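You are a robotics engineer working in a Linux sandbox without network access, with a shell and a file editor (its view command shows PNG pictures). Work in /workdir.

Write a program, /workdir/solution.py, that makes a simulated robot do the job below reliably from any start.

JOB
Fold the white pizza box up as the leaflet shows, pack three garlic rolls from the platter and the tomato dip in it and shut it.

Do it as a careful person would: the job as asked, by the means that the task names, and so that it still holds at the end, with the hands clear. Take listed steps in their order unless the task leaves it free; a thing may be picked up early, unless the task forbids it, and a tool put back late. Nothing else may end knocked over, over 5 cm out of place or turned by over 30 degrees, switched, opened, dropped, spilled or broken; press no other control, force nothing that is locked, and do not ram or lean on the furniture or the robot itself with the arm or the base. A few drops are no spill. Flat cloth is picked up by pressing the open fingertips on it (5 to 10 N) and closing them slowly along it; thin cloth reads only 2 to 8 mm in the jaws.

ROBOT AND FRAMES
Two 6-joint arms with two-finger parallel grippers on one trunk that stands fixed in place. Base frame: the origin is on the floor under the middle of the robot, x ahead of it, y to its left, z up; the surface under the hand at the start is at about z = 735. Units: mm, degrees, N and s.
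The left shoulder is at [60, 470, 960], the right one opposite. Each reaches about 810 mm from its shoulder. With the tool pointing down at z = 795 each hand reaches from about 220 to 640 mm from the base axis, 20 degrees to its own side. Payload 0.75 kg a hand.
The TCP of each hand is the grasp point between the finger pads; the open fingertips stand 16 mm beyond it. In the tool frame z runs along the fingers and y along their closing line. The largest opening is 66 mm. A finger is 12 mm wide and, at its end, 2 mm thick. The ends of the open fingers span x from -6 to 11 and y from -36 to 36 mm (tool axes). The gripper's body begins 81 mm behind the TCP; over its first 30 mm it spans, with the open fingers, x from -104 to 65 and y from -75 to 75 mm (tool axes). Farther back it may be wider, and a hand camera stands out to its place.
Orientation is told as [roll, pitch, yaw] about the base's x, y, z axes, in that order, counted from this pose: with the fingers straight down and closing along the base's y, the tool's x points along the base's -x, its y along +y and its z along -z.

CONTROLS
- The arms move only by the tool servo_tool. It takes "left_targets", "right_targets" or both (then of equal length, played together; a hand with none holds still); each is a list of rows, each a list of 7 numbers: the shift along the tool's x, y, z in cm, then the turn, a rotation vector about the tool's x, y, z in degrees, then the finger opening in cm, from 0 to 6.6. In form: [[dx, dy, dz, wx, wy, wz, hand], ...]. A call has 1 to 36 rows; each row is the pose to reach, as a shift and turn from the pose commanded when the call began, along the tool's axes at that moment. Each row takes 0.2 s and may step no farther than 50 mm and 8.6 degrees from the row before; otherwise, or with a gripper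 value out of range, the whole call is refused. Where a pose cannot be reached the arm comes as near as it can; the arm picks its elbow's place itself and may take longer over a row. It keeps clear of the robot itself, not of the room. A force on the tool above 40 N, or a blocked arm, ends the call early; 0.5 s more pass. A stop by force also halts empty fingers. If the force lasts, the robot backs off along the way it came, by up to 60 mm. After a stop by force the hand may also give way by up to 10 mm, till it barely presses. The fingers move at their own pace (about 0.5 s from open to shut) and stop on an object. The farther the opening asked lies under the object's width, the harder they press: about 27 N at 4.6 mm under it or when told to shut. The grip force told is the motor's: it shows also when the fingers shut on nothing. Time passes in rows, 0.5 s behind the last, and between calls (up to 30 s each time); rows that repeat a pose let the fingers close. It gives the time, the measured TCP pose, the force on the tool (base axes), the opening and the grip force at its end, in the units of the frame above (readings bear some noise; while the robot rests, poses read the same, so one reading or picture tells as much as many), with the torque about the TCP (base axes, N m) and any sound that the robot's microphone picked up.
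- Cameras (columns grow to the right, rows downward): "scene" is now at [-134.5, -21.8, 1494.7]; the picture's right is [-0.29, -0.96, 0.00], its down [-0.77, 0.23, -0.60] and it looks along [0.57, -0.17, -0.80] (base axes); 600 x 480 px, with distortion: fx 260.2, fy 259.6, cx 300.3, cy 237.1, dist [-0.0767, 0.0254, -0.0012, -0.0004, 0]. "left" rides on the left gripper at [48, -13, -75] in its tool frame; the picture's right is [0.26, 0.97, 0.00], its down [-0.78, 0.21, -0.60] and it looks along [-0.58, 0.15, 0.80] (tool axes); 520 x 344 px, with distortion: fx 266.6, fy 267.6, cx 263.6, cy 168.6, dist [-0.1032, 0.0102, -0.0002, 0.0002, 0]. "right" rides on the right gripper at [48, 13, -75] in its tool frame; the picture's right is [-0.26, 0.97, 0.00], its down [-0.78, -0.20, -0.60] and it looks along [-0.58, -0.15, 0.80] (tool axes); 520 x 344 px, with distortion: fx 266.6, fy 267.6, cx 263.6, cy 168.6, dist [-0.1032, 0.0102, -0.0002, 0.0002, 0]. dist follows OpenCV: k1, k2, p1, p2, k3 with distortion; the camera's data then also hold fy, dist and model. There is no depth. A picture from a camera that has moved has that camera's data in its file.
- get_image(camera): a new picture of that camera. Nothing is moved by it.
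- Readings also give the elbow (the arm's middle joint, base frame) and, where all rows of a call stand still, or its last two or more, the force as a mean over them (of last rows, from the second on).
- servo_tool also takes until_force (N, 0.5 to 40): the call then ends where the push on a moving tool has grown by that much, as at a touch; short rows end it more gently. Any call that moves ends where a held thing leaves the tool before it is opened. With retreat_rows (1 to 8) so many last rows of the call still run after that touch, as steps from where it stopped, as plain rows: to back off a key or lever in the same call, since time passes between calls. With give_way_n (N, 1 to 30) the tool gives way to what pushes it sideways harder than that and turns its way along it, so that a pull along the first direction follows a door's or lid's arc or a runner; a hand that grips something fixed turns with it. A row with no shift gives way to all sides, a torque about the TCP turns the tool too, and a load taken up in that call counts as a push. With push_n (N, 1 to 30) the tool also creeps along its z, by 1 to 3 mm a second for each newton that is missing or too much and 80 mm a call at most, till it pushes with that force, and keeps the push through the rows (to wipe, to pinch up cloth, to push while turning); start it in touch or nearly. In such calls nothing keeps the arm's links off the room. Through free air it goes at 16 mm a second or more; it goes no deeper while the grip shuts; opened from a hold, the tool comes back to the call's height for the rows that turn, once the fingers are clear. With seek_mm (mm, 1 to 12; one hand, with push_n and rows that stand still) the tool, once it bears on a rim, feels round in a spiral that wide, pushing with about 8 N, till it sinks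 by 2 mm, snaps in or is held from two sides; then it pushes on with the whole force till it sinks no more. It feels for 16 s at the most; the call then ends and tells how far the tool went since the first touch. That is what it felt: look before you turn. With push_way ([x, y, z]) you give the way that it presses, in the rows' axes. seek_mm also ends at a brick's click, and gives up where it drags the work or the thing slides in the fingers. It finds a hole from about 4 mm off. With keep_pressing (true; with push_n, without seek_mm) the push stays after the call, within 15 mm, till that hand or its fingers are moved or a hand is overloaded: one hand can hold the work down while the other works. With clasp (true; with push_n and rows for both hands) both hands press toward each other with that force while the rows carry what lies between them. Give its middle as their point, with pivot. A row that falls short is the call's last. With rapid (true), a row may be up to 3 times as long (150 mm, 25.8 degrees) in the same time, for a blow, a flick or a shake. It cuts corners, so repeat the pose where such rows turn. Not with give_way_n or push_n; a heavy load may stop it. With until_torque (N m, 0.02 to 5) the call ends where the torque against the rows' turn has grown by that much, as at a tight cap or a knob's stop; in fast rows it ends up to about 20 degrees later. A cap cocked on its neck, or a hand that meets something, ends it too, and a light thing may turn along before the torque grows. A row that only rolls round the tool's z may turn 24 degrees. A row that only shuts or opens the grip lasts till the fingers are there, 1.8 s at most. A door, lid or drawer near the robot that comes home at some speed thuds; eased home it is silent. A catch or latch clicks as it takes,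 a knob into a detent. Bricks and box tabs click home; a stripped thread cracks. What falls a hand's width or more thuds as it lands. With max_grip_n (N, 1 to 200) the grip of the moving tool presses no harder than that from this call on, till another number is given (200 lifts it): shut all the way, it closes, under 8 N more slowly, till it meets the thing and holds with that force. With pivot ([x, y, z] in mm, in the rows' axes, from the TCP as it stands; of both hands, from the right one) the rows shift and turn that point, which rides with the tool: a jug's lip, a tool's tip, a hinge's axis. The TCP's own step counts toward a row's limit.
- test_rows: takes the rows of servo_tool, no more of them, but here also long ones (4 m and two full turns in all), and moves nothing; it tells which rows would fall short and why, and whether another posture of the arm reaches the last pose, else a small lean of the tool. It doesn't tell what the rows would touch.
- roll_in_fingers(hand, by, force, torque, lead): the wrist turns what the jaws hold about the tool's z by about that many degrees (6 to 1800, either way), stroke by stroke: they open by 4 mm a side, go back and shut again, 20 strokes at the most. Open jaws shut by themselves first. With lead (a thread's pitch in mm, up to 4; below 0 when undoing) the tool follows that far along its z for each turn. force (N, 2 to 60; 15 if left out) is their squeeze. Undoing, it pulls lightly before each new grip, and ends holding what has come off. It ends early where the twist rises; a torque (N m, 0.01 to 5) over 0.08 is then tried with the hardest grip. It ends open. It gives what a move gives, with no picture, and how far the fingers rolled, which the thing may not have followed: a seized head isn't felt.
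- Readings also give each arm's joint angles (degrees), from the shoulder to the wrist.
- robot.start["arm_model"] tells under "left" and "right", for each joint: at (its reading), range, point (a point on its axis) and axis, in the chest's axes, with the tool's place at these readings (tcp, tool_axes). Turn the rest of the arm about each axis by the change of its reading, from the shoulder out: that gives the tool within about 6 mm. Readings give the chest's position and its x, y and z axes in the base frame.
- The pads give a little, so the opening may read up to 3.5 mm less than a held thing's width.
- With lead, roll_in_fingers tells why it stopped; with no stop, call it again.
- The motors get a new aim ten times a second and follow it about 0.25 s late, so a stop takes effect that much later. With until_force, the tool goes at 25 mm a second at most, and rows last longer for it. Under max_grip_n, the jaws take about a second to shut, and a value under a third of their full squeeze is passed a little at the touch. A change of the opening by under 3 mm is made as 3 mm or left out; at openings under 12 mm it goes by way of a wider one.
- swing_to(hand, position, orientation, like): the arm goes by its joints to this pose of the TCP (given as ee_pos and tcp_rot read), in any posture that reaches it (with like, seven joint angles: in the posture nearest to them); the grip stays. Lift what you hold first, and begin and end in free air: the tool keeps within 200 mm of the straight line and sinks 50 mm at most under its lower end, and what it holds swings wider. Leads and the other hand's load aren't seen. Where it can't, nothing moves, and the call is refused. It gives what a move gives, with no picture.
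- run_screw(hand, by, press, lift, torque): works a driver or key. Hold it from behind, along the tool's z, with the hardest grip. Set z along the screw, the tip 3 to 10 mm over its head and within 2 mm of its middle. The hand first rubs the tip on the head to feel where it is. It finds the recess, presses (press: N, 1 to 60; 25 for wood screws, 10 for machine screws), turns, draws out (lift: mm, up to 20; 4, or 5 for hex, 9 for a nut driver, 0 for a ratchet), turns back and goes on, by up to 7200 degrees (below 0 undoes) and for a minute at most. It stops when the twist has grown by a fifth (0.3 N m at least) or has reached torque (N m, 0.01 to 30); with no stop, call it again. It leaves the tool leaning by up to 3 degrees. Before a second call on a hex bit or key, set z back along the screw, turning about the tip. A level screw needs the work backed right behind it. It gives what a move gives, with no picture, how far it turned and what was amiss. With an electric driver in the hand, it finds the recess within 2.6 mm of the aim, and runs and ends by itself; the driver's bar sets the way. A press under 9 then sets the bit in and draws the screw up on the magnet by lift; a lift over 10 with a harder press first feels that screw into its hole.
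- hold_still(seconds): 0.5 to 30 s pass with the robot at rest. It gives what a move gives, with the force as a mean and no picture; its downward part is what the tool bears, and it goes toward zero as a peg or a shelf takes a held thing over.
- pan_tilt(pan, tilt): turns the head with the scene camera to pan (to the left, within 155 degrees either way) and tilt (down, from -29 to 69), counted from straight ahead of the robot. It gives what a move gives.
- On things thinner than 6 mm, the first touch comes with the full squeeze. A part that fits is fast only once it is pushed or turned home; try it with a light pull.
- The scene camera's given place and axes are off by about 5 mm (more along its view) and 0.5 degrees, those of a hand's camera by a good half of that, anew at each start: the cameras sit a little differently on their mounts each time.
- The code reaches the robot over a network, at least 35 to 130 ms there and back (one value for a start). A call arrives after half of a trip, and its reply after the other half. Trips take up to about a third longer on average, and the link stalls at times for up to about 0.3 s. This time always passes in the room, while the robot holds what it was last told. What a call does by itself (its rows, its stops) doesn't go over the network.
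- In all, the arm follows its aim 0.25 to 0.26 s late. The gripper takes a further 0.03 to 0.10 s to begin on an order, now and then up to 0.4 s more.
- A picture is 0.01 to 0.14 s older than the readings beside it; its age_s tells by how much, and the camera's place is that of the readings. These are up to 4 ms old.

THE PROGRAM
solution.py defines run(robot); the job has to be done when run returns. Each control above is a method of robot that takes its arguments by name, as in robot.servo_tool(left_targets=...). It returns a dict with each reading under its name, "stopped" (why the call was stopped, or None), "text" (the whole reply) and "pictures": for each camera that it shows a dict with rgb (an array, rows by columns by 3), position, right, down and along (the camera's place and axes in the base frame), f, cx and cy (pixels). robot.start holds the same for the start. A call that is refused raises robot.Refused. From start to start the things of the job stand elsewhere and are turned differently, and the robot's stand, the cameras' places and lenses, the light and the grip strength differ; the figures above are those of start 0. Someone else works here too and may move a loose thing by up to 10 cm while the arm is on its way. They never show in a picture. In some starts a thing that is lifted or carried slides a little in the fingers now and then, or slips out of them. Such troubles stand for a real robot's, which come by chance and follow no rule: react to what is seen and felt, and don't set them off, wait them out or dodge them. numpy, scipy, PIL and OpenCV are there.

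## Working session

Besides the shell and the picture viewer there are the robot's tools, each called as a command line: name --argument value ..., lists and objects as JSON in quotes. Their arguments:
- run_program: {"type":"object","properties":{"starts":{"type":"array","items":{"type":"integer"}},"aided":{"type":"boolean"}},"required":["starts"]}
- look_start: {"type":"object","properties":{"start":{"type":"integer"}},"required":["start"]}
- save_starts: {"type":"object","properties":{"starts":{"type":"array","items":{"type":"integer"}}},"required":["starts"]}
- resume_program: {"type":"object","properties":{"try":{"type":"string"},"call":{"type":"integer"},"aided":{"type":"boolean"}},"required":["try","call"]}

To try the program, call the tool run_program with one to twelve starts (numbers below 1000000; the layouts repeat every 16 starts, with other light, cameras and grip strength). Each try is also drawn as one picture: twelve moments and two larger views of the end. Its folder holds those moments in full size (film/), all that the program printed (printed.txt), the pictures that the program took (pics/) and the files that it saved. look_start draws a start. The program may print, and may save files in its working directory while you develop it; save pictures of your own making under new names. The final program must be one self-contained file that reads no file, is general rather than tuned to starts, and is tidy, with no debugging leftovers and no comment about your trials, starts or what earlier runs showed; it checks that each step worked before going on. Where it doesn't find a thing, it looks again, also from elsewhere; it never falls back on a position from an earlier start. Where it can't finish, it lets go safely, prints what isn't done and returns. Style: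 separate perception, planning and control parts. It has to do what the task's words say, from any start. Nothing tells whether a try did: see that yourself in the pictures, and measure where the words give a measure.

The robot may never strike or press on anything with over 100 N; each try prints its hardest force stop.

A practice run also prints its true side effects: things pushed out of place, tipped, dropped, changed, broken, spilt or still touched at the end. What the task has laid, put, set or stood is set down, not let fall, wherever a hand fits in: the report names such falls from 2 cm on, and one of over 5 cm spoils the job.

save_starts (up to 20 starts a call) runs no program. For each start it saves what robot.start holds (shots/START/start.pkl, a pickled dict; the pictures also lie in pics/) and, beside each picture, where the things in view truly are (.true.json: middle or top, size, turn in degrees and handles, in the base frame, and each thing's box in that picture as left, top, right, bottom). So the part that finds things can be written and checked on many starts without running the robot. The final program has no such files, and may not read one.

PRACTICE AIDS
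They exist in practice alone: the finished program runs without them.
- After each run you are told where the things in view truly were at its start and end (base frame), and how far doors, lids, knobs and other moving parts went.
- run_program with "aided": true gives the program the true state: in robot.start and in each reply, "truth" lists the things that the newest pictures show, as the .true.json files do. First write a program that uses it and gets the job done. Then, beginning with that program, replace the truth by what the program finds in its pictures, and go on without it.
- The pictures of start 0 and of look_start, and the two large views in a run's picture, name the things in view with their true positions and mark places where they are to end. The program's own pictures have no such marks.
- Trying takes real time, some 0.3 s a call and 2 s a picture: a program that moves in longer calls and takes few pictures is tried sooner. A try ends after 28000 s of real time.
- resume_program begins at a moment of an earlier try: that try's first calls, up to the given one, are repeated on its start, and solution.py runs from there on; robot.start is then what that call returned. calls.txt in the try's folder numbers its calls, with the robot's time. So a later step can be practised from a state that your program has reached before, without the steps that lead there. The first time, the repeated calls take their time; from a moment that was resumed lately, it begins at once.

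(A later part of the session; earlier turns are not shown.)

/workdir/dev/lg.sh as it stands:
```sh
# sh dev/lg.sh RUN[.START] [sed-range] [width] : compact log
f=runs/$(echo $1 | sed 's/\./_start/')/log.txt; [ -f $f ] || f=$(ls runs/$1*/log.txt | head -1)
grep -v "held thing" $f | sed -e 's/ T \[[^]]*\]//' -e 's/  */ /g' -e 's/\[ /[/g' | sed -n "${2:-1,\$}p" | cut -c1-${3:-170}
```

```bash
cd /workdir; cat src/f_plan.py src/c_wares.py
```

```text
# ----------------------------------------------------------------------------------------------
# Planning: where the box is worked on, and the hands' poses about it
# ----------------------------------------------------------------------------------------------

SHOULDER = {"left": vec(60, 470, 960), "right": vec(60, -470, 960)}
PARKED = {"left": Pose.at_tip(vec(320, 380, TABLE + 200), tool(-25), WIDE),
          "right": Pose.at_tip(vec(320, -300, TABLE + 220), tool(30), WIDE)}

# For each stage, the place and yaw of the box at which the arms reach all that they must.
TRAY_BENCH = (410.0, 185.0, 6.0)
LID_BENCH = (393.0, 315.0, 0.0)
SHUT_BENCH = (385.0, 200.0, 0.0)
PACK_BENCH = (420.0, -20.0, -90.0)

# Places for the food on the floor of the box, with the heading at which the fingers fit in beside it.
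SLOTS = ((31, -28, 165), (-31, 28, 152), (-31, -28, 225), (31, 28, 225))
GRASP_HEIGHT = 6.0


def set_after(angle):
    """The angle that a crease keeps after it has been bent this far."""
    return max(0.0, 0.63 * (angle - 18))


def is_at(box, bench, within=12.0):
    return np.hypot(box.x - bench[0], box.y - bench[1]) < within and abs(box.yaw - bench[2]) < within / 3


def between(start, goal, count):
    """Places of the box on its way to `goal`."""
    return [Box(*(vec(start.x, start.y, start.yaw) * (1 - t) + vec(goal.x, goal.y, goal.yaw) * t), start.angles)
            for t in np.linspace(0, 1, count + 1)[1:]]


def box_under(spots, tips):
    """The place of the flat blank, two spots of which lie under these fingertips."""
    def bearing(pair):
        return np.degrees(np.arctan2(*(pair[0] - pair[1])[1::-1]))
    yaw = bearing(tips) - bearing(spots)
    return Box(*(tips[0] - turn(UP * yaw) @ spots[0])[:2], yaw)


def watching(point, heading, height=150.0, pitch=-15.0):
    """A pose from which the hand camera has `point` in the middle of its picture."""
    axes = tool(heading, pitch)
    along = axes @ vec(-0.62, 0, 0.79)
    camera = point + along * (height + 90) / along[2]
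    return Pose(camera - axes @ vec(48, 0, -75), axes, WIDE)


def leaning(box, angle):
    """Tool axes that close along the box's Y, with the hand's top leaning toward its front by `angle`."""
    return turn(-box.axes[:, 0] * angle) @ tool(box.yaw)


def panel_point(box, name, x, y, face=0.0):
    """Where a point of the flat blank has got to; `face` is +1 on the inner side of the card, -1 on the outer."""
    rotation, shift = box.frames()[name]
    return rotation @ vec(x, y, CARD / 2 * (1 + face)) + shift


def inward(box, name):
    """The direction in which a panel folds."""
    return box.frames()[name][0][:, 2]


def spanning(box, rear, front, force=(0, 0, 0)):
    """The left hand with one fingertip at each of two points that lie one behind the other."""
    across = box.local(front) - box.local(rear)
    lean = np.degrees(np.arctan2(-across[2], across[1]))
    return Pose.at_tip(rear, leaning(box, lean), min(np.linalg.norm(across), WIDE), -1, force)


def on_floor(box, height=0.0):
    """The left hand with its fingertips on the floor of the flat blank."""
    return Pose.at_tip(box.world((0, 30, CARD + height)), tool(box.yaw / 2 - 40, 8), 40)


def on_lid(box, height=0.0, y=-215.0):
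    """The right hand with its fingertips on the flat lid."""
    return Pose.at_tip(box.world((0, y, CARD + 3 + height)), tool(62 + box.yaw / 3, 36), 40)


def from_behind(box, y):
    """The shut right hand on the middle line of the blank, leaning back out of the left hand's way."""
    return Pose.at_tip(box.world((0, y, CARD + 1)), turn(-box.axes[:, 1] * 5) @ leaning(box, -36), 0)


def on_front_wall(box):
    """The shut left hand on top of the front wall, leaning out of the lid's way."""
    return Pose.at_tip(box.world((0, 68, 56.5)), leaning(box, 62), 0)


def astride_side(box, opening, height=0.0):
    """The left hand with the near side wall between its fingers."""
    return Pose.at_tip(box.world((-81.5, 10, 24 + height)), tool(box.yaw + 90), opening)


class Crease:
    """A crease whose parent lies flat on the table, and the poses of the left hand as it works on it. The inner
    fingertip stands on the parent, `inset` short of the crease; the hand leans inward about it."""

    def __init__(self, box, name):
        panel = PANELS[name]
        self.length = 52.0 if name == "inner" else panel.length
        self.out, self.axis = box.axes @ panel.out, box.axes @ panel.axis
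        self.point = box.world(panel.hinge + UP * CARD / 2 - EY * (7 if "wing" in name else 0))
        self.upright = tool(box.yaw - (90 if panel.out[0] else 0))
        self.inner = -int(np.sign(self.upright[:, 1] @ self.out))

    def pose(self, inset, lean, opening, height=0.0, force=(0, 0, 0)):
        return Pose.at_tip(self.point - self.out * inset + UP * height, turn(self.axis * lean) @ self.upright, opening, self.inner, force)

    def upright_at(self, inset, lean):
        """The opening at which the fingers have closed the panel to just past upright."""
        return float(vec(inset - self.length / 8, self.length) @ cos_sin(lean)) - 5

    def stand_at(self, tip, inset):
        """Go on from where the inner fingertip has come down."""
        self.point = tip + self.out * inset


def outside_of(box, name, angle, force=0.0, gap=0.0):
    """The left hand with its outer finger against the outside of a side wall or a wing."""
    panel = PANELS[name]
    side, y = np.sign(panel.hinge[0]), 30.0 if "side" in name else -205.0
    lean = turn(box.axes[:, 1] * side * np.interp(angle, (40, 75, 115), (21, 15, 0)))
    out, bent, edge = box.axes[:, 0] * side, box.but({name: angle}), panel.hinge[0] + side * panel.length
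    if angle < 75:
        tip, way = panel_point(bent, name, edge, y, -1) - 9 * lean @ UP, unit(inward(bent, name) - out)
    else:
        tip, way = panel_point(bent, name, edge - side * 9, y, -1), inward(bent, name)
    return Pose.at_tip(tip + out * gap, lean @ tool(box.yaw - 90, 15), np.interp(angle, (100, 140), (WIDE, 30)), side, way * force)


def astride_ear(box, name, angle, opening, height=0.0, stand=85.0, lead=0.0):
    """The left hand with an ear between its fingers. It holds the side at the angle `stand`, and leans within
    the ear's plane as far as its reach asks for."""
    panel = PANELS[name]
    side, end = np.sign(panel.hinge[:2])
    point = panel_point(box.but({name: angle, panel.parent: stand}), name, side * 113, end * 125)
    homeward = (SHOULDER["left"] - point) * (1, 1, 0)
    up = UP + unit(homeward) * np.clip((np.linalg.norm(homeward) - 500) / 216, 0, 0.45)
    y = inward(box.but({name: angle + lead, panel.parent: 85.0}), name) * -end
    z = -unit(up - y * (up @ y))
    return Pose.at_tip(point - z * height, np.c_[np.cross(y, z), y, z], opening)


def scoop_path(box):
    """One finger of the open left hand slides under the inner wall, raises the front wall with it, and breaks
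    the crease along its top. Gives the poses in, up and over, and back."""
    def under(front, top, bend, along, lean, push):
        bent = box.but({"front": front, "top": top, "inner": box.angles["inner"] + bend})
        return Pose.at_tip(panel_point(bent, "inner", 0, 141 + along, -1), leaning(box, lean), WIDE, 1, inward(bent, "inner") * push)

    entry = [Pose.at_tip(box.world((0, y, 4.5)), leaning(box, 52), WIDE, 1) for y in (206, 184)]
    up = [under(*row, 3) for row in ((3, 4, 8, 38, 52), (14, 8, 12, 34, 52), (28, 8, 12, 28, 52), (44, 8, 10, 24, 52),
                                     (60, 7, 9, 23, 48), (76, 7, 9, 23, 44), (90, 7, 9, 23, 40))]
    over = [under(90, *row, 6) for row in ((22, 18, 23, 38), (42, 18, 24, 36), (62, 16, 26, 34), (82, 16, 28, 32), (88, 22, 30, 30))]
    back = [over[2], over[0], up[-2], up[-3].but(box.axes[:, 1] * 25 + UP * 25)]
    return entry, up + over, [pose.but(force=(0, 0, 0)) for pose in back]


def roll_path(box):
    """The rear finger of the left hand carries the inner wall over and down into the tray; from where the front
    wall stands, the other finger backs it."""
    def bent(front, hem):
        top = min(hem - box.angles["inner"] - 6, 94)
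        return box.but({"front": front, "top": top, "inner": hem - top})

    def carrying(state, along, gap=0.0):
        way = inward(state, "inner")
        return Pose.at_tip(panel_point(state, "inner", 0, 141 + along, -1) - way * gap, leaning(box, 38), 58, -1, way * (0 if gap else 3))

    hem = box.angles["top"] + box.angles["inner"]
    path = [carrying(box, 38, gap) for gap in (18, 3)]
    path += [carrying(bent(front, max(least, hem + 10)), 39) for front, least in ((58, 76), (68, 84)) if front > box.angles["front"]]
    for front, least, backing, along in ((80, 92, 40, 40), (87, 100, 38, 41), (90, 110, 34, 42), (90, 120, 28, 43),
                                         (90, 131, 21, 44), (90, 142, 15, 45), (90, 150, 10, 47), (90, 156, 7, 49)):
        if least > hem + 15 or least > 150:
            state = bent(front, least)
            path.append(spanning(box, panel_point(state, "inner", 0, 141 + along, -1),
                                 panel_point(state, "front", 0, 81.3 + backing, -1), -UP * 2))
    return path


def astride_front(box, thickness, opening, height=0.0):
    """The left hand with the foot of the double front wall between its fingers."""
    return Pose.at_tip(box.world((0, 82.8 - thickness / 2, 9 + height)), leaning(box, 0), opening)


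def astride_flap(box, raised, opening, height=0.0):
    """The right hand with the flap between its fingers, as it lifts the lid by that angle."""
    axes = leaning(box, raised / 2.6 - min(90 - box.angles["flap"], 32))
    crease = panel_point(box.but({"back": raised * 0.82, "lid": raised * 0.2}), "flap", 0, -287.8)
    return Pose.at_tip(crease - axes[:, 2] * (15 + height), axes, opening)


def behind_lid(box, back, lid, along, lean, gap=0.0, force=0.0, opening=0.0):
    """The right hand with its lower fingertip on the outside of the lid, `along` from the lid's crease."""
    bent = box.but({"back": back, "lid": lid})
    way = inward(bent, "lid")
    return Pose.at_tip(panel_point(bent, "lid", 0, -134.5 - along, -1) - way * gap, leaning(box, -lean), opening, -1, way * force)


def lowering_path(box):
    """The right hand pushes the lid from where it stands up and over, till the wings have entered the tray."""
    start = box.angles["back"] + box.angles["lid"]

    def pushing(raised, gap, force):
        lid = max(np.interp(raised, (37, 98, 114, 144), (0, 12, 24, 54)), box.angles["lid"] if start > 60 else 0, raised - 90)
        along = np.interp(raised, (37, 98, 144, 152), (128, 100, 74, 58))
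        return behind_lid(box, raised - lid, lid, along, np.interp(raised, (47, 98, 152), (55, 58, 55)), gap, force)

    first = pushing(min(start, 144), 22, 0)
    stages = np.arange(144, start + 4, -12)[::-1]
    return ([first.but(UP * 40 - box.axes[:, 1] * 60), first],
            [pushing(raised, max(0, 16 - 0.8 * (raised - start)), 2) for raised in stages] + [pushing(144, 0, 2)], pushing(152, 0, 3))


def behind_back_wall(box):
    """The shut right hand as a stop behind the back wall."""
    return Pose.at_tip(box.world((0, -83.5, 42)), leaning(box, -55), 0)


def astride_flap_crease(box, ajar, flap, gap=0.0, push=0.0):
    """The left hand with one fingertip on the lid, which stands `ajar`, and the other on the flap."""
    bent = box.but({"back": 89, "lid": 91 - ajar, "flap": flap})
    way = inward(bent, "flap")
    return spanning(box, panel_point(bent, "lid", 0, -250, -1), panel_point(bent, "flap", 0, -319.8, -1) - way * gap, way * push - UP * 1.5)


def on_shut_lid(box, height=0.0, force=0.0):
    """The left hand with one fingertip on the lid and one over the front wall, which stops it where the lid lies flush."""
    return Pose.at_tip(box.world((0, 54, 56 + height)), leaning(box, 0), 51, 0, -UP * force)


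def pitch_for(place):
    """How far the right hand must be pitched to reach a place on the table."""
    distance = np.linalg.norm((place - SHOULDER["right"])[:2])
    return float(np.interp(distance, (250, 330, 600, 690, 740), (-4, 10, 12, 34, 48)))


def over_food(place, height, opening):
    """The right hand over a piece of food that stands at `place`."""
    way = place - SHOULDER["right"]
    heading = np.degrees(np.arctan2(way[1], way[0]))
    return Pose.at_tip(place + UP * (GRASP_HEIGHT + height), tool(heading, pitch_for(place)), opening)


def over_slot(box, slot, pitch, height, opening):
    """The right hand with a piece of food over its place in the box."""
    x, y, heading = slot
    return Pose.at_tip(box.world((x, y, CARD + GRASP_HEIGHT + height)), tool(box.yaw + heading, pitch), opening)


def free_slot(packed):
    """The first slot that is clear of the food in the box, or else the one with most room."""
    def room(slot):
        return min([42.0] + [np.hypot(slot[0] - place[0], slot[1] - place[1]) for place in packed])
    return max(SLOTS, key=room)


# ----------------------------------------------------------------------------------------------
# Perception: the food
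# ----------------------------------------------------------------------------------------------

PLATTER = 12.0


class Food:
    """A kind of round food: the mix of red, green and blue that sets it off, and the height and radius of what shows."""

    def __init__(self, name, mix, height, radius, contrast):
        self.name, self.mix, self.height, self.radius, self.contrast = name, np.float32(mix), height, radius, contrast


ROLL = Food("garlic roll", (0.3, 0.7, -1), 14.0, 23.0, 0.085)
DIP = Food("tomato dip", (1, -1.5, 0.5), 26.0, 18.0, 0.16)


def find_food(view, food, centre, reach, ground=PLATTER, step=2.0):
    """Where such food stands within `reach` of `centre`, if it stands `ground` above the table; the clearest first."""
    margin = food.radius + 14
    line = np.arange(-reach - margin, reach + margin + 0.1, step)
    grid = np.stack(np.meshgrid(centre[0] + line, centre[1] + line, [TABLE + ground + food.height], indexing="ij"), -1)[:, :, 0]
    pixels = view.project(grid)
    image = cv2.GaussianBlur(view.rgb, (0, 0), 0.7)
    everything = image[::4, ::4].reshape(-1, 3)
    bright = everything[everything.mean(1) > np.percentile(everything.mean(1), 55)]
    wood = np.percentile(bright @ food.mix / bright.mean(1), 75)
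    colours = sample(image, pixels) / np.median(bright.mean(1))
    tint = colours @ food.mix
    span = np.arange(-int(margin / step), int(margin / step) + 1) * step
    radius, sector = np.hypot(span, span[:, None]), (np.arctan2(span, span[:, None]) * 4 / np.pi).round() % 8

    def mean(values, mask):
        return cv2.filter2D(values, -1, (mask / mask.sum()).astype(np.float32))

    disc = mean(tint, radius < food.radius)
    ring = np.sort([mean(tint, (np.abs(radius - food.radius - 6.5) < 3.5) & (sector == k)) for k in range(8)], axis=0)
    weakest = np.min([mean(tint, (radius < food.radius - 4) & (sector // 2 == k)) for k in range(4)], axis=0)
    score = (disc - ring.mean(0)) * view.holds(pixels, 4)
    good = (score == cv2.dilate(score, np.ones((15, 15)))) & (score > food.contrast) & (weakest - ring[5] > food.contrast / 3)
    good &= disc > (wood + 0.12) * mean(colours.mean(2), radius < food.radius)
    good &= np.abs(grid[..., :2] - centre[:2]).max(-1) <= reach
    return list(grid[good][np.argsort(-score[good])] - UP * food.height)


def ground_under(view, place):
    """Whether a piece of food stands on the dark platter or on the table: the height of that."""
    angles = np.arange(0, 360, 10)
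    circle = np.c_[(*cos_sin(angles), 0 * angles)]
    near, far = (sample(view.rgb, view.project(place + circle * radius)).sum(1) for radius in (37, 90))
    return PLATTER if np.percentile(near, 60) < 0.75 * np.percentile(far, 75) else 0.0
```

```bash
cd /workdir; cat src/g_arm.py src/e_track.py
```

```text
# ----------------------------------------------------------------------------------------------
# Control: the soft arms
# ----------------------------------------------------------------------------------------------

JOINTS = [0, 1, 3, 4, 5, 6]
COMPLIANCE = vec(0.5, 0.2, 0.35, 0.8, 0.7, 3.0)      # degrees that each joint gives to a newton metre
SAG = vec(0.0, 1.85, 1.8, 3.5, 3.5, 0.0)             # degrees that it sinks for a metre of lever
LAG = vec(0.27, 0.68, 0.5, 0.22, 0.26, 0.3)          # degrees that friction keeps it behind its aim


class Chain:
    """The kinematics of one arm."""

    def __init__(self, model, chest):
        self.zero, self.range = np.array(model["at"])[JOINTS], np.array(model["range"])[JOINTS]
        self.points = np.array(model["point"])[JOINTS] + chest
        self.axes = np.array([unit(axis) for axis in np.array(model["axis"])[JOINTS]])
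        self.tcp = np.array(model["tcp"]) + chest
        self.tool = Rotation.from_matrix(np.array(model["tool_axes"]).T).as_matrix()
        self.shoulder = self.points[1]

    def forward(self, joints):
        """The tool's place and axes, and a point on each joint's axis with that axis."""
        rotation, shift, points, axes = np.eye(3), np.zeros(3), [], []
        for point, axis, angle in zip(self.points, self.axes, joints - self.zero):
            points.append(rotation @ point + shift)
            axes.append(rotation @ axis)
            step = turn(axis * angle)
            shift, rotation = shift + rotation @ (point - step @ point), rotation @ step
        return rotation @ self.tcp + shift, rotation @ self.tool, np.array(points), np.array(axes)

    def jacobian(self, joints):
        place, axes, points, directions = self.forward(joints)
        return place, axes, np.r_[np.cross(directions, place - points).T, directions.T]

    def inverse(self, place, axes, joints, margin=0.0):
        """The joint angles near `joints` for a pose, and by how much they miss it. Out of reach, the tool leans."""
        weights = vec(1, 1, 1, 40, 40, 40)
        low, high = self.range[:, 0] + margin * vec(1, 1, 4, 1, 1, 1), self.range[:, 1] - margin
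        for _ in range(50):
            now, now_axes, jacobian = self.jacobian(joints)
            miss = np.r_[place - now, np.radians(turn_of(axes @ now_axes.T))] * weights
            jacobian = jacobian * weights[:, None]
            for _ in range(2):
                change = np.linalg.solve(jacobian.T @ jacobian + 20 * np.eye(6), jacobian.T @ miss)
                jacobian = jacobian * ~((joints <= low) & (change < 0) | (joints >= high) & (change > 0))
            change *= min(1.0, 0.25 / max(np.abs(change).max(), 1e-9))
            before, joints = joints, np.clip(joints + np.degrees(change), low, high)
            if np.abs(joints - before).max() < 0.003:
                break
        return joints, np.linalg.norm(miss)

    def give(self, joints, force, torque=(0, 0, 0)):
        """How far the joints stand from their aim under their own weight and a load on the tool."""
        _, _, jacobian = self.jacobian(joints)
        return SAG * (jacobian[:3].T @ -UP) / 1000 + COMPLIANCE * (jacobian.T @ np.r_[np.asarray(force) / 1000, torque])


class Arm:
    """One arm: its readings, how far its hand truly lies from them, and the aim that it was last given."""

    def __init__(self, name, start):
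        self.name = name
        self.chain = Chain(start["arm_model"][name], np.array(start["chest position"]))
        self.offsets, self.shift = np.zeros(6), np.zeros(3)
        self.lag = np.zeros(6)
        self.read(start)
        self.recover_aim(self.reading.opening, False)

    def read(self, reply):
        self.reading = Pose(reply[self.name + "_ee_pos"], tool_axes(reply[self.name + "_tcp_rot"]), reply[self.name + "_gripper_width"])
        self.joints = self.chain.inverse(self.reading.place, self.reading.axes, np.array(reply[self.name + "_joint angles"])[JOINTS])[0]
        self.force, self.torque = np.array(reply[self.name + "_force"]), np.array(reply[self.name + "_wrist_torque"])
        self.grip = reply[self.name + "_grip_force"]

    @property
    def pose(self):
        """Where the hand truly is."""
        return self.pose_at(self.joints, self.reading.opening)

    def pose_at(self, joints, opening, force=(0, 0, 0)):
        place, axes, _, _ = self.chain.forward(joints + self.offsets)
        return Pose(place + self.shift, axes, opening, force)

    def joints_for(self, pose, near=None):
        joints, miss = self.chain.inverse(pose.place - self.shift, pose.axes, (self.joints if near is None else near) + self.offsets, 3.0)
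        return joints - self.offsets, miss

    def calibrate(self, offsets, shift):
        joints = self.joints_for(self.goal)[0]
        self.offsets, self.shift = offsets.copy(), shift.copy()
        self.goal = self.pose_at(joints, self.goal.opening, self.goal.force)

    def aims(self, path):
        """The poses to command so that the soft arm passes through `path`."""
        joints, aims = self.joints_for(self.goal)[0], []
        for pose in path:
            before, joints = joints, self.joints_for(pose, joints)[0]
            if pose.force[2] > -8:
                self.lag = np.clip(self.lag + 5 * (joints - before), -LAG, LAG)
            place, axes, _, _ = self.chain.forward(joints - self.chain.give(joints, -pose.force) + self.lag + self.trim)
            aims.append(Pose(place, axes, pose.opening))
        return aims

    def rows(self, aims):
        start = self.aim
        return [[*map(float, start.axes.T @ (aim.place - start.place) / 10), *map(float, turn_of(start.axes.T @ aim.axes)),
                 float(np.clip(aim.opening, 0, WIDE)) / 10] for aim in aims]

    def recover_aim(self, opening, let_go):
        """After a call that ended off its last row: reckon the aim from the readings."""
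        joints = self.joints if let_go else self.joints - self.chain.give(self.joints, self.force, self.torque) + self.lag
        self.trim = np.zeros(6)
        self.aim = Pose(*self.chain.forward(joints)[:2], opening)
        self.goal = self.pose.but(opening=opening)

    def miss(self):
        """How far the fingertips stand from their goal."""
        return self.goal.tip() - self.pose.tip()

    def anchor(self):
        """In free air: go on from where the hand has got to, and take what it has missed into the coming aims."""
        due = self.joints - self.chain.give(self.joints, np.zeros(3)) + self.lag
        reckoned = Pose(*self.chain.forward(due)[:2], self.aim.opening)
        if reckoned.steps_to(self.aim, 28, 5) > 1:
            self.aim = reckoned
        self.trim = np.clip(self.chain.inverse(self.aim.place, self.aim.axes, self.joints)[0] - due, -2.5, 2.5)
        self.goal = self.pose.but(opening=self.goal.opening)


class Motion:
    """Plays paths of true poses on the robot."""

    def __init__(self, robot, start):
        self.robot = robot
        self.arms = {name: Arm(name, start) for name in HANDS}
        self.stopped, self.clicks = None, 0

    def take(self, reply):
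        for arm in self.arms.values():
            arm.read(reply)
        self.stopped = reply["stopped"]
        self.clicks += "".join(re.findall("heard: (.*)", reply["text"])).count("click")

    def play(self, step=30.0, swing=6.5, hold=0, left=None, right=None, carrying=False, **options):
        """Move one hand or both through their poses. Gives whether they got through."""
        paths = {}
        for name, poses in (("left", left), ("right", right)):
            if poses:
                paths[name] = []
                for a, b in zip([self.arms[name].goal, *poses], poses):
                    count = a.steps_to(b, step, swing)
                    paths[name] += [a.towards(b, (i + 1) / count) for i in range(count)]
                paths[name] += [poses[-1]] * hold
        while paths:
            plans = {name: self.eased(self.arms[name], path) for name, path in paths.items()}
            length = min(max(map(len, plans.values())), 36)
            parts = {name: (plan + plan[-1:] * length)[:length] for name, plan in plans.items()}
            reply = self.robot.servo_tool(**{name + "_targets": self.arms[name].rows([aim for _, aim in part])
                                             for name, part in parts.items()}, **options)
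            self.take(reply)
            stop = self.stopped or ""
            for name, part in parts.items():
                self.arms[name].goal, self.arms[name].aim = part[-1]
            if stop or "out of reach" in reply["text"]:
                self.recover(parts, "measured one" in stop)
                if carrying or "left the tool" not in stop:
                    self.stopped = stop or "out of reach"
                    return False
                length = min(int(re.search(r"row (\d+)", stop + " row 36").group(1)), length)
                plans = {name: plan + plan[-1:] * (length + 1 - len(plan)) for name, plan in plans.items()}
            paths = {name: [pose for pose, _ in plan[length:]] for name, plan in plans.items() if plan[length:]}
        return True

    def recover(self, moved, let_go):
        """After a stop. If the robot has dropped its aims, a hand that was at rest gets its own again."""
        resting = [(arm, arm.goal) for name, arm in self.arms.items() if name not in moved and let_go]
        for _ in range(4):
            for name, arm in self.arms.items():
                if name in moved or let_go:
                    arm.recover_aim(arm.aim.opening, let_go)
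            if not resting:
                return
            arm, goal = resting[0]
            plan = self.eased(arm, [goal])
            self.take(self.robot.servo_tool(**{arm.name + "_targets": arm.rows([aim for _, aim in plan])}))
            arm.goal, arm.aim = plan[-1]
            if "measured one" not in (self.stopped or ""):
                return
        for arm in self.arms.values():
            arm.recover_aim(arm.aim.opening, True)

    @staticmethod
    def eased(arm, path):
        """Pairs of pose and aim, with further rows wherever the aims lie too far apart."""
        plan, last = [], arm.aim
        for pose, aim in zip(path, arm.aims(path)):
            count = last.steps_to(aim, 48, 8.3)
            plan += [(pose, last.towards(aim, (i + 1) / count)) for i in range(count)]
            last = aim
        return plan

    def move(self, arm, poses, **options):
        return self.play(**{arm.name: poses}, **options)

    def insist(self, arm, poses, **options):
        """As `move`, for a way out of touch: after a stop, go on to the last pose."""
        return any(self.move(arm, part, **options) for part in (poses, poses[-1:], poses[-1:]))

    def settle(self, arm, pose, within=1.5, tries=3):
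        """Go to a pose in free air, and correct till the fingertips stand there."""
        for _ in range(tries):
            arm.anchor()
            if np.linalg.norm(pose.tip() - arm.pose.tip()) < within:
                break
            if not self.move(arm, [pose], step=15):
                return False
        return True


# ----------------------------------------------------------------------------------------------
# Perception: one running estimate of the box, of the cameras' mounts and of the arms' errors
# ----------------------------------------------------------------------------------------------

class Tracker:
    """A Kalman filter over the box's place, the scene camera's mount, and for each arm its joint
    offsets, the shift of its base and its camera's mount."""
    PART = {"scene": slice(3, 9), "left": slice(9, 24), "right": slice(24, 39)}
    HAND_SPREAD = vec(0.8, 0.8, 0.8, 2.5, 2, 2.5, 4, 4, 3, 3, 2, 3.3, 0.3, 0.3, 0.3)
    SCENE_SPREAD = vec(4, 4, 7, 0.5, 0.5, 0.5)
    NOISE = np.diag(vec(0.01, 0.01, 0.01, 0.8, 0.8, 0.8, 0.2, 0.2, 0.2) ** 2)

    def __init__(self, robot, arms):
        self.robot, self.arms = robot, arms
        self.state = np.zeros(39)
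        self.doubt = np.diag(np.r_[300, 300, 90, self.SCENE_SPREAD, self.HAND_SPREAD, self.HAND_SPREAD] ** 2)
        self.angles = {name: 0.0 for name in PANELS}

    @property
    def box(self):
        return Box(*self.state[:3], self.angles)

    def expect(self, box=None, shift=0.0, yaw=0.0):
        """The box has been handled: it should now be as given, give or take."""
        if box is not None:
            self.state[:3], self.angles = (box.x, box.y, box.yaw), dict(box.angles)
        self.doubt[:3, :3] += np.diag(vec(shift, shift, yaw) ** 2)

    def update(self, slopes, noise, change, remaining=None):
        """Take in a measurement of `slopes @ state`, or, with `remaining`, a finished fit of it."""
        expected = slopes @ self.doubt @ slopes.T + noise
        gain = self.doubt @ slopes.T @ np.linalg.inv(expected)
        self.state = self.state + gain @ change
        self.doubt = self.doubt - gain @ (expected if remaining is None else expected - remaining) @ gain.T
        for name, arm in self.arms.items():
            part = self.state[self.PART[name]]
            arm.calibrate(part[:6], part[6:9])

    def see_fingers(self, name, picture):
        """Find a hand camera's mount from a picture of its open fingers."""
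        hand = self.arms[name].reading
        view = View(picture)
        shift, contrast = camera_shift(view, hand)
        if contrast > 0.4:
            lever = TIP - hand.axes.T @ (view.place - hand.place)
            slopes = np.zeros((3, 39))
            slopes[:, self.PART[name]][:, 9:] = np.c_[np.eye(3), -np.radians(cross_matrix(lever))]
            self.update(slopes, np.diag(vec(0.5, 0.4, 0.8) ** 2), shift - slopes @ self.state)
        return contrast > 0.4

    def view(self, camera, picture=None):
        """A picture with its camera where it truly is; `slopes` tells how that depends on the state."""
        picture = picture or self.robot.get_image(camera=camera)["pictures"][camera]
        view, part = View(picture), self.state[self.PART[camera]]
        if camera == "scene":
            slopes = block_diag(view.axes, view.axes)
            view.error = slopes @ part
        else:
            arm = self.arms[camera]
            read, true = arm.reading, arm.pose
            rotation = true.axes @ turn(part[12:]) @ read.axes.T
            lever = view.place - read.place
            place = true.place + true.axes @ (read.axes.T @ lever + part[9:12])
            view.pivot = read.place
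            view.error = np.r_[place - read.place - rotation @ lever, turn_of(rotation)]
            jacobian = arm.chain.jacobian(arm.joints + arm.offsets)[2]
            slopes = np.block([[np.radians(jacobian[:3]), np.eye(3), true.axes, np.radians(cross_matrix(lever)) @ true.axes],
                               [jacobian[3:], np.zeros((3, 6)), true.axes]])
        view.slopes = np.zeros((9, 39))
        view.slopes[:3, :3], view.slopes[3:, self.PART[camera]] = np.eye(3), slopes
        return view

    def classified(self, camera, samples=None, picture=None):
        """A view with card, table and robot told apart. `samples` are points about the box."""
        view, fingers, arms = self.view(camera, picture), [], []
        for name, arm in self.arms.items():
            if name == camera:
                fingers = finger_lumps(arm.pose, arm.reading.opening > arm.goal.opening + 20)
            else:
                arms += arm_lumps(arm.pose, arm.chain.forward(arm.joints)[2][1:5])
        view.classify(Sight(self.box, view).points if samples is None else samples, fingers, arms)
        return view

    def fit(self, view, box, creases, start):
        """Fit the box as expected to a view: first roughly, then with the doubtful creases searched one by one."""
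        expected = view.error.copy()
        known = box, expected, view.slopes @ self.doubt @ view.slopes.T + self.NOISE, {**slack_creases(box), **creases}
        start = Fit(view, *known, start, (12, 8, 5)).box
        for name, spread in creases.items():
            if spread > 4:
                start = search_angle(start.but({name: box.angles[name]}), view, name, spread)
        fit = Fit(view, *known, start, (8, 5, 3, 3))
        view.error = expected
        return fit

    def take(self, view, fit):
        """Take a fit in if it is good."""
        if not fit.good:
            return False
        self.update(view.slopes, self.NOISE, fit.change, fit.covariance[:9, :9])
        self.angles = dict(fit.box.angles)
        return True

    def look(self, camera, creases=None, reach=0, otherwise=None):
        """Bring the estimate up to date with a picture. `creases` names the angles in doubt, with their spread;
        `otherwise` gives the angles of another way that things may have gone."""
        view, fits = self.classified(camera), []
        for box in (self.box, self.box.but(otherwise)) if otherwise else (self.box,):
            fits.append(self.fit(view, box, creases or {}, box))
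            if reach and fits[-1].share < 0.8:
                start = search_pose(box, view, reach, max(reach / 8, 4), np.arange(-(reach // 9), reach // 9 + 1) * 3)
                fits.append(self.fit(view, box, creases or {}, start))
        return self.take(view, max(fits, key=lambda fit: fit.count * fit.share ** 2))

    def find(self, reach=112, picture=None):
        """Search the table for the box with the scene camera, about where it was last known."""
        box = self.box
        view = self.classified("scene", table_grid((box.x, box.y), reach + 60), picture)
        coarse = search_pose(box, view, reach, 14, range(-48, 49, 6))
        start = search_pose(coarse, view, 16, 4, range(-6, 7, 2))
        known = self.state.copy(), self.doubt.copy()
        self.expect(start, 60, 20)
        if self.take(view, self.fit(view, self.box, {}, start)):
            return True
        self.state, self.doubt = known
        return False
```

```bash
cd /workdir
cat tmp/d2.py; for s in 18 21; do echo == $s; sh dev/lg.sh 044.$s | sed -n '/^## 2/,/^## 5/p' | cut -c1-170 | grep -E "press|square|inspect|push|scoop|##" | head -70; done
```

```text
import sys,pickle,glob,numpy as np
for d in sorted(glob.glob('runs/04[23]_start*')):
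    log=pickle.load(open(d+'/out.pkl','rb')); st={}; out={'right side':[],'left side':[]}; prev=None
    for name,k,rep,stack in log[1:]:
        for t in rep.get('truth',[]):
            if 'now' in t: st[t['name'][16:]]=t['now']
        w=[s.split(':')[0] for s in stack]
        if 'scoop_front' in w: break
        if 'press_over' in w or 'turn_ear' in w:
            for s in out:
                v=st[s]
                if (not out[s] or abs(out[s][-1][0]-v)>.25 or v>158) and v>70: out[s].append((v,rep.get('time',0)))
    for s in out: print(d[5:],s[:1],' '.join('%.1f'%v+('@%.1f'%t if v>158 else '') for v,t in out[s]))
== 18
## 2 fold the sides up n=31 t=45
102 166s inspect fit 161 0.87 d(2,-0,0) | (406,191,10) Sf=48 Sn=48
109 181s push fit 146 0.91 d(2,1,-0) !Sf=48 | (405,190,10) Sf=136 Eff=-3 Sn=48
110 183s press tip [36 27 24] F [9 -3 16] g 30/4 | (405,190,10) Sf=146 Eff=-26 Sn=48
111 184s press tip [34 27 21] F [9 -1 20] g 30/3 | (405,190,10) Sf=152 Eff=-46 Sn=48
115 194s push tip [-24 28 32] F [-1 2 1] g 31/0 | (406,189,10) Sf=83 Eff=-32 Sn=38
116 195s press tip [-17 33 19] F [-2 2 1] g 31/0 | (406,189,10) Sf=83 Eff=-32 Sn=38
117 196s press tip [-18 35 11] F [-3 0 1] g 31/0 | (406,189,10) Sf=83 Eff=-32 Sn=38
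122 209s inspect fit 182 0.74 d(2,-0,-0) !Eff=-42 !Sn=12 !Efn=-44 !Ebn=-44 | (406,189,10) Sf=82 Eff=-32 Sn=38
135 241s inspect fit 210 0.92 d(2,-1,-0) !Eff=-42 !Efn=-44 !Ebn=-44 | (412,187,10) Sf=82 Eff=-32 Sn=49
142 256s push fit 176 0.88 d(2,-0,1) !Eff=-42 !Sn=49 !Efn=-44 !Ebn=-44 | (412,186,9) Sf=82 Eff=-32 Sn=140
143 258s press tip [-23 23 27] F [-11 5 21] g 31/4 | (412,186,9) Sf=82 Eff=-32 Sn=151
144 258s press tip [-21 23 21] F [-7 1 20] g 31/2 | (412,186,9) Sf=82 Eff=-32 Sn=159
149 271s inspect fit 196 0.79 d(1,-1,0) !Eff=-42 !Ebn=-40 | (416,191,9) Sf=82 Eff=-32 Sn=90
## 3 fold the ears in n=149 t=271
190 349s inspect fit 142 0.60 d(1,-1,-0) !Ebn=-40 | (414,195,10) I~8 Sf=82 Eff~-32 Ebf~-32 Sn=90 Efn=-36 Ebn=-33
198 372s square tip [41 -82 42] F [0 2 10] g 2/33 | (414,195,10) I~8 Sf=78 Eff=-31 Ebf=88 Sn=90 Efn~-36 Ebn=-33
201 376s inspect fit 165 0.69 d(1,-2,-0) !Ebn=-40 | (414,195,10) I~8 Sf=78 Eff~-31 Ebf=88 Sn=90 Efn~-36 Ebn=-33
208 403s square tip [-29 -82 38] F [-3 6 5] g 2/32 | (414,195,10 z2 t1) I~8 Sf=81 Eff~-31 Ebf=88 Sn=90 Efn~-36 Ebn=89
211 406s inspect fit 139 0.67 d(0,-2,-0) | (414,195,10) I~8 Sf=81 Eff~-31 Ebf=88 Sn=90 Efn~-36 Ebn=89
218 433s square tip [-32 75 34] F [-7 8 11] g 2/29 | (417,196,9) I=8 Sf~81 Eff=-31 Ebf~88 Sn=92 Efn=92 Ebn~89
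221 436s inspect fit 134 0.79 d(1,-2,0) | (417,196,9) I~8 Sf=81 Eff~-31 Ebf~88 Sn=91 Efn=87 Ebn=89
228 463s square tip [44 75 40] F [-1 3 12] g 2/33 | (414,197,10) I=8 Sf=76 Eff=91 Ebf~88 Sn~91 Efn=87 Ebn~89
231 467s inspect fit 176 0.97 d(2,-1,-0) | (414,197,10) I~8 Sf~77 Eff=89 Ebf~88 Sn=90 Efn=87 Ebn=89
## 4 fold the front wall and lock the inner wall n=232 t=471
234 473s inspect fit 122 0.89 d(2,-1,-0) | (414,197,10) I=8 Sf~77 Eff=89 Sn=90 Efn=87
242 486s scoop fit 51 0.34 REJECTED d(5,0,-0) | (411,196,10 z9 t6) I=8 Sf=77 Eff=89 Sn=92 Efn=87
243 488s scoop tip [3 155 50] F [1 -1 -2] g 66/0 | (411,196,10 z9 t6) I=8 Sf=77 Eff=89 Sn=92 Efn=87
244 489s scoop tip [4 145 69] F [2 1 -3] g 66/0 | (411,196,10 z9 t6) F=7 T=4 I=13 Sf=77 Eff=89 Sn=92 Efn=87
245 490s scoop tip [6 133 81] F [1 3 -3] g 66/0 | (411,196,10 z10 t6) F=15 T=6 I=15 Sf=77 Eff=89 Sn=92 Efn=87
246 492s scoop tip [8 117 95] F [-1 3 -3] g 66/0 | (411,196,10 z10 t7) F=31 T=6 I=15 Sf=77 Eff=89 Sn=92 Efn=88
247 493s scoop tip [8 97 105] F [-2 3 -2] g 66/0 | (411,196,10 z10 t6) F=49 T=6 I=15 Sf=77 Eff=89 Sn=92 Efn=88
248 495s scoop tip [10 72 109] F [-1 4 -2] g 66/0 | (411,196,10 z10 t6) F=69 T=5 I=13 Sf=77 Eff=89 Sn=92 Efn=89
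249 496s scoop tip [11 50 107] F [-3 4 1] g 66/0 | (411,196,10 z10 t6) F=87 T=4 I=13 Sf=77 Eff=89 Sn=92 Efn=90
250 497s scoop tip [12 48 97] F [-4 10 4] g 66/0 | (412,196,9 z8 t5) F=90 T=4 I=11 Sf=77 Eff=91 Sn=92 Efn=90
251 498s scoop tip [13 51 88] F [-2 10 5] g 66/1 | (415,193,7 z4 t3) F=91 T=5 I=11 Sf=77 Eff=91 Sn=92 Efn=90
252 499s scoop tip [14 53 79] F [-3 14 11] g 66/0 | (417,191,6) F=91 T=7 I=11 Sf=77 Eff=91 Sn=92 Efn=90
253 500s scoop tip [16 52 79] F [-11 20 30] g 66/0 | (420,188,4) F=91 T=12 I=11 Sf=77 Eff=92 Sn=92 Efn=90
 STOP 254 ['scoop_front:1553', 'fold_front:1594'] row 2 (left hand): the force on the tool passed its limit at 43 N (th
255 502s scoop tip [16 70 79] F [0 0 1] g 66/0 | (420,170,2) F=77 I=10 Sf=77 Eff=89 Sn=90 Efn=89
259 509s inspect fit 30 0.18 REJECTED d(-4,25,8) !T=47 !Ebn=89 | (420,171,2) F=49 I=10 Sf=77 Eff=89 Sn=90 Efn=87
261 518s inspect fit 106 0.62 d(2,18,0) !T=40 !Ebn=89 | (420,171,2) F=49 I=10 Sf=77 Eff=89 Sn=90 Efn=87
289 562s inspect fit 95 0.75 d(1,-0,-0) !F=92 !T=91 !I=89 !Ebn=89 | (421,170,2) F=49 I=10 Sf=77 Eff=89 Sn=89 Efn=87
301 586s inspect fit 60 0.94 d(1,-3,-0) !F=91 !T=91 !I=89 !Ebn=89 | (421,170,2) F=28 I=8 Sf=77 Eff=89 Sn=89 Efn=87
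313 608s inspect fit 103 0.59 d(4,-31,-1) !F=58 !T=47 !I=54 !Ebn=89 | (421,170,2) F=16 T=-2 I=6 Sf=77 Eff=89 Sn=89 Efn=87
339 650s inspect fit 74 0.75 d(5,-33,-1) !F=54 !T=49 !I=55 !Ebn=89 | (421,170,2) F=16 T=-2 I=6 Sf=77 Eff=89 Sn=89 Efn=87
== 21
## 2 fold the sides up n=34 t=56
104 179s inspect fit 167 0.90 d(4,-4,0) | (388,188,10) Sf=39 Sn=38
111 193s push fit 137 0.94 d(4,-3,0) !Sf=39 !Eff=0 !Ebf=0 | (388,188,10) Sf=139 Eff=-7 Sn=38
112 195s press tip [35 27 28] F [8 -1 19] g 32/3 | (388,188,10) Sf=147 Eff=-28 Sn=38
113 196s press tip [30 27 19] F [10 -2 18] g 32/4 | (388,188,10) Sf=161 Eff=-76 Sn=38
117 206s push tip [-29 25 33] F [-6 2 9] g 31/2 | (388,188,10) Sf=84 Eff~-36 Sn=138
118 208s press tip [-23 25 27] F [-8 4 22] g 32/4 | (388,188,10) Sf=84 Eff~-36 Sn=148
119 209s press tip [-20 25 19] F [-5 -1 19] g 31/2 | (388,188,10) Sf=84 Eff~-36 Sn=161
124 221s inspect fit 189 0.90 d(3,-4,0) | (387,187,10) Sf=84 Eff=-36 Sn=83
## 3 fold the ears in n=124 t=221
153 277s inspect fit 195 0.94 d(3,-3,0) | (386,189,10) I~7 Sf=84 Eff~-36 Ebf~-36 Sn=83 Efn=-36 Ebn=-36
161 302s square tip [42 -84 43] F [0 3 10] g 2/27 | (386,189,10 z2 t1) I~7 Sf=85 Eff~-36 Ebf=86 Sn=84 Efn~-36 Ebn=-36
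164 305s inspect fit 191 0.81 d(3,-3,0) | (386,189,10) I~7 Sf=84 Eff~-36 Ebf=86 Sn=83 Efn~-36 Ebn=-36
171 332s square tip [-25 -84 37] F [-4 6 6] g 2/27 | (386,189,10 z2 t1) I~7 Sf=84 Eff~-36 Ebf=86 Sn=91 Efn~-36 Ebn=87
174 336s inspect fit 189 0.83 d(2,-4,0) !Ebn=94 | (386,189,10) I~7 Sf=84 Eff~-36 Ebf=86 Sn=83 Efn~-36 Ebn=87
183 364s square tip [-27 74 33] F [-3 5 6] g 2/27 | (386,189,10) I=7 Sf~84 Eff=-36 Ebf~86 Sn=91 Efn=92 Ebn~87
186 368s inspect fit 193 0.94 d(3,-3,0) !Ebn=94 | (386,189,10) I~7 Sf=84 Eff~-36 Ebf~86 Sn=84 Efn=89 Ebn=87
193 392s square tip [38 74 37] F [-3 4 11] g 2/28 | (387,189,10) I=7 Sf=88 Eff=92 Ebf~86 Sn~84 Efn=89 Ebn~87
196 396s inspect fit 167 0.91 d(3,-3,0) !Ebn=94 | (387,189,10) I~7 Sf~84 Eff=88 Ebf~86 Sn=84 Efn=89 Ebn=87
## 4 fold the front wall and lock the inner wall n=197 t=400
199 402s inspect fit 147 0.91 d(3,-3,0) | (387,189,10) I=7 Sf~84 Eff=88 Sn=84 Efn=89
206 414s scoop fit 136 0.88 d(4,-3,0) !Ebn=94 | (387,189,10) I=8 Sf=84 Eff=88 Sn=85 Efn=89
207 416s scoop tip [1 154 48] F [2 1 -4] g 66/0 | (387,189,10) F=8 T=4 I=12 Sf=84 Eff=88 Sn=85 Efn=89
208 417s scoop tip [2 144 67] F [2 2 -4] g 66/0 | (387,188,10) F=16 T=8 I=17 Sf=84 Eff=88 Sn=85 Efn=89
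209 418s scoop tip [2 130 80] F [0 3 -3] g 66/0 | (387,188,10) F=29 T=8 I=17 Sf=84 Eff=88 Sn=85 Efn=89
210 420s scoop tip [3 112 93] F [-2 4 -2] g 66/0 | (387,188,10) F=44 T=8 I=16 Sf=84 Eff=88 Sn=85 Efn=89
211 421s scoop tip [4 92 103] F [0 2 -2] g 66/0 | (387,188,10) F=60 T=7 I=15 Sf=84 Eff=88 Sn=85 Efn=89
212 423s scoop tip [5 69 107] F [-1 2 -2] g 66/0 | (387,188,10) F=76 T=6 I=14 Sf=84 Eff=88 Sn=85 Efn=89
213 424s scoop tip [6 49 104] F [-3 3 1] g 66/0 | (387,188,10) F=89 T=6 I=14 Sf=84 Eff=90 Sn=85 Efn=90
214 426s scoop tip [7 40 98] F [-3 6 6] g 66/0 | (387,188,10) F=91 T=16 I=22 Sf=84 Eff=100 Sn=84 Efn=101
215 427s scoop tip [8 31 90] F [-3 4 6] g 66/0 | (386,188,10) F=91 T=40 I=23 Sf=84 Eff=103 Sn=84 Efn=103
216 428s scoop tip [8 27 80] F [-4 6 10] g 66/0 | (386,188,10) F=91 T=62 I=24 Sf=84 Eff=102 Sn=84 Efn=104
217 429s scoop tip [8 26 76] F [-13 16 32] g 65/0 | (387,188,10) F=91 T=59 I=36 Sf=85 Eff=102 Sn=85 Efn=103
218 430s scoop tip [12 20 61] F [1 -1 5] g 65/0 | (387,188,10) F=89 T=60 I=65 Sf=86 Eff=92 Sn=86 Efn=92
222 436s inspect fit 158 0.85 d(4,-3,-0) !T=42 !I=21 !Ebn=94 | (387,188,10) F=50 T=31 I=31 Sf=84 Eff=88 Sn=84 Efn=89
261 493s inspect fit 116 0.87 d(3,-0,-0) !T=48 !I=55 !Ebn=94 | (386,185,10) F=52 T=32 I=71 Sf=84 Eff=87 Sn=84 Efn=87
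288 533s inspect fit 110 0.64 d(1,19,0) !F=76 !T=91 !I=89 | (381,172,9) F=52 T=19 I=72 Sf=84 Eff=88 Sn=83 Efn=88
307 567s inspect fit 121 0.73 d(-1,26,-0) !F=82 !T=91 !I=89 | (382,171,9) F=50 T=22 I=68 Sf=84 Eff=88 Sn=83 Efn=88
313 584s inspect fit 115 0.68 d(1,10,-0) !F=54 !T=46 !I=54 | (382,171,9) F=41 T=23 I=72 Sf=84 Eff=88 Sn=83 Efn=84
```

```bash
cd /workdir; sed -i "s/04\[23\]_start/04[234]_start/" tmp/d2.py; python3 tmp/d2.py | cut -c1-330
```

```text
042_start1 r 137.6 148.3 155.3 86.1 82.7 80.3 83.9 91.0 86.5 85.9 83.6 88.6 88.2 92.0 87.0
042_start1 l 134.4 144.6 153.8 161.4@239.8 161.4@242.4 91.9 88.8 83.9 86.9 84.4 84.9 78.4 84.9 88.4
042_start10 r 138.1 148.2 154.3 86.0 82.9 91.6 86.4 85.6 84.4 83.7 92.0 86.9
042_start10 l 137.6 145.9 160.5@230.7 161.2@233.2 90.6 88.5 83.3 87.3 82.1 82.9 80.9 85.0 89.4 89.8
042_start4 r 
042_start4 l 
042_start6 r 135.3 148.6 160.6@280.2 161.4@281.2 161.6@283.8 92.8 91.3 80.6 81.3 89.5 88.8 81.8 84.3 82.8 92.0
042_start6 l 136.7 145.5 157.4 161.5@259.2 161.7@261.9 92.4 91.2 83.7 85.6 85.9 81.6 84.7 88.8
043_start11 r 139.1 149.4 159.9@197.8 160.7@198.8 160.8@201.3 159.2@204.5 93.8 86.8 83.3 86.8 92.0 90.3 82.6 85.0 92.0
043_start11 l 136.9 145.8 160.3@181.3 161.6@182.3 161.7@184.9 92.4 91.7 82.9 87.1 83.0 83.8 81.9 91.9
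043_start13 r 139.1 149.2 161.0@209.8 161.7@210.8 161.8@213.5 157.2 93.0 92.0 81.3 85.4 92.0 82.6 86.5 92.0
043_start13 l 138.4 147.8 161.0@193.2 161.8@194.3 161.9@196.9 93.0 92.6 83.4 88.5 92.0 87.6 81.4 85.0 86.1
043_start2 r 
043_start2 l 
043_start20 r 139.1 149.3 161.0@174.2 161.6@175.2 161.9@176.3 162.0@178.9 94.2 92.7 83.2 85.2 92.0 90.7 80.6 85.0 92.0
043_start20 l 137.3 146.2 160.5@157.4 161.8@158.5 161.8@161.1 92.8 91.9 83.7 82.2 92.0 89.7 82.1 84.9 86.7
043_start3 r 140.7 150.9 161.4@223.4 161.9@224.4 162.1@227.1 93.5 90.7 81.7 82.0 92.0 91.6 90.3 89.3 80.3 84.4 92.0
043_start3 l 137.8 146.6 160.8@206.4 161.5@207.4 161.8@210.1 92.9 90.7 82.9 86.4 85.2 77.4 84.3 88.1
043_start5 r 
043_start5 l 
043_start7 r 139.5 149.5 160.9@254.1 161.6@255.1 162.0@256.1 162.1@258.7 156.9 94.1 92.3 82.1 83.5 92.0 91.7 91.0 81.4 84.5 92.0
043_start7 l 137.7 146.2 160.6@237.2 161.8@238.2 161.8@240.9 92.8 91.1 86.9 84.0 89.2 83.3 84.1 78.3 84.4 89.9
043_start8 r 137.5 147.6 159.9@227.9 160.6@228.9 160.7@231.5 92.3 90.0 81.5 82.0 84.6 85.1 84.1 86.9 86.4 92.0
043_start8 l 138.5 147.6 160.9@211.2 161.8@212.2 161.9@214.8 93.0 92.2 81.0 85.3 79.0 79.6 83.7 84.1 81.6 87.2 89.7
044_start16 r 140.7 149.9 157.9 83.2 82.2 83.9 83.2 87.4 83.6 82.8 77.9 81.3 89.7 84.1
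044_start16 l 137.2 144.8 151.5 81.6 145.8 159.2@228.3 161.3@229.3 161.7@230.3 91.8 91.2 81.8 85.9 81.6 82.7 83.2 78.9 85.1 87.7
044_start17 r 138.5 154.8 161.0@213.7 85.5 85.1 81.0 84.7 92.0 86.0 85.4 84.4 85.6 92.0 86.5
044_start17 l 136.6 145.3 152.2 81.5 146.0 158.9@248.7 161.2@249.7 161.7@250.7 90.9 90.5 82.2 85.7 84.1 80.9 85.3 85.0 88.8
044_start18 r 139.9 150.7 158.9@258.4 157.3 89.8 87.7 81.1 86.1 90.5 88.7 82.8 85.0 84.7 92.0 90.8
044_start18 l 136.4 146.5 152.4 82.6 82.3 80.5 84.4 77.9 80.0 80.4 80.7 81.0 83.0 77.2 79.2 76.4
044_start21 r 138.4 148.5 160.6@208.6 82.8 83.8 82.8 82.0 90.8 83.3 81.7 83.3 81.7 91.4 83.8
044_start21 l 138.9 147.4 160.8@195.7 83.6 81.4 83.1 84.6 84.0 83.7 88.0 84.5
044_start22 r 138.6 150.3 160.6@219.9 158.7@223.1 90.0 88.7 82.5 84.5 89.8 88.9 80.4 92.0 91.1
044_start22 l 138.3 146.9 156.1 83.3 82.9 82.1 85.1 77.7 78.1 79.0 81.6 80.6 83.0 81.9
044_start24 r 138.4 149.2 160.3@218.5 158.2@221.8 90.1 88.8 82.2 84.7 92.0 90.7 89.9 89.3 88.8 82.6 86.1 85.8 92.0 91.2
044_start24 l 137.3 146.4 153.3 82.5 82.2 86.5 79.8 80.8 81.1 81.4 82.1 82.4 82.0 85.1 83.4
044_start25 r 139.9 149.0 160.0@198.1 158.2@201.3 90.7 89.4 81.9 84.2 88.9 87.5 82.1 84.1 91.9
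044_start25 l 137.9 146.1 154.2 82.5 85.7 79.8 80.1 80.4 81.5 81.1 81.5 84.7 78.4
044_start27 r 137.2 147.8 158.2@184.3 83.0 82.1 80.5 85.3 88.7 83.5 82.8 78.0 92.0 83.9
044_start27 l 136.7 147.7 154.7 83.2 82.7 82.2 86.0 83.3 79.8 90.3 84.2
044_start28 r 140.0 149.7 80.1 143.7 153.6 160.5@234.2 161.6@235.2 89.9 87.8 79.6 86.0 92.0 90.4 89.6 88.8 88.0 81.4 85.5 90.6
044_start28 l 137.8 146.8 160.2@185.0 83.0 81.6 82.5 82.1 83.2 78.7 79.7
044_start29 r 140.1 148.9 160.1@208.2 158.0 90.4 89.1 82.7 83.9 91.4 91.0 90.6 84.2 86.8 92.0 91.5
044_start29 l 137.6 145.1 151.7 82.4 81.3 85.2 83.8 82.9 82.3 77.9 82.6 80.4
044_start30 r 140.4 149.9 161.0@239.0 84.1 83.8 80.9 83.0 87.3 84.6 81.7 82.8 82.5 90.4 85.1
044_start30 l 137.9 146.6 154.8 82.3 82.0 80.4 83.0 74.8 77.1 77.6 78.8 81.3 77.7 79.5 82.0 82.4
044_start31 r 138.8 148.5 77.6 144.9 157.6 161.2@263.8 162.0@264.8 157.2 91.5 90.0 78.4 82.3 89.9 80.6 83.1 92.0
044_start31 l 137.3 144.8 151.7 81.9 145.6 158.9@249.4 161.3@250.4 161.9@251.4 92.0 91.0 84.5 87.7 89.6 89.2 82.5 84.7
```

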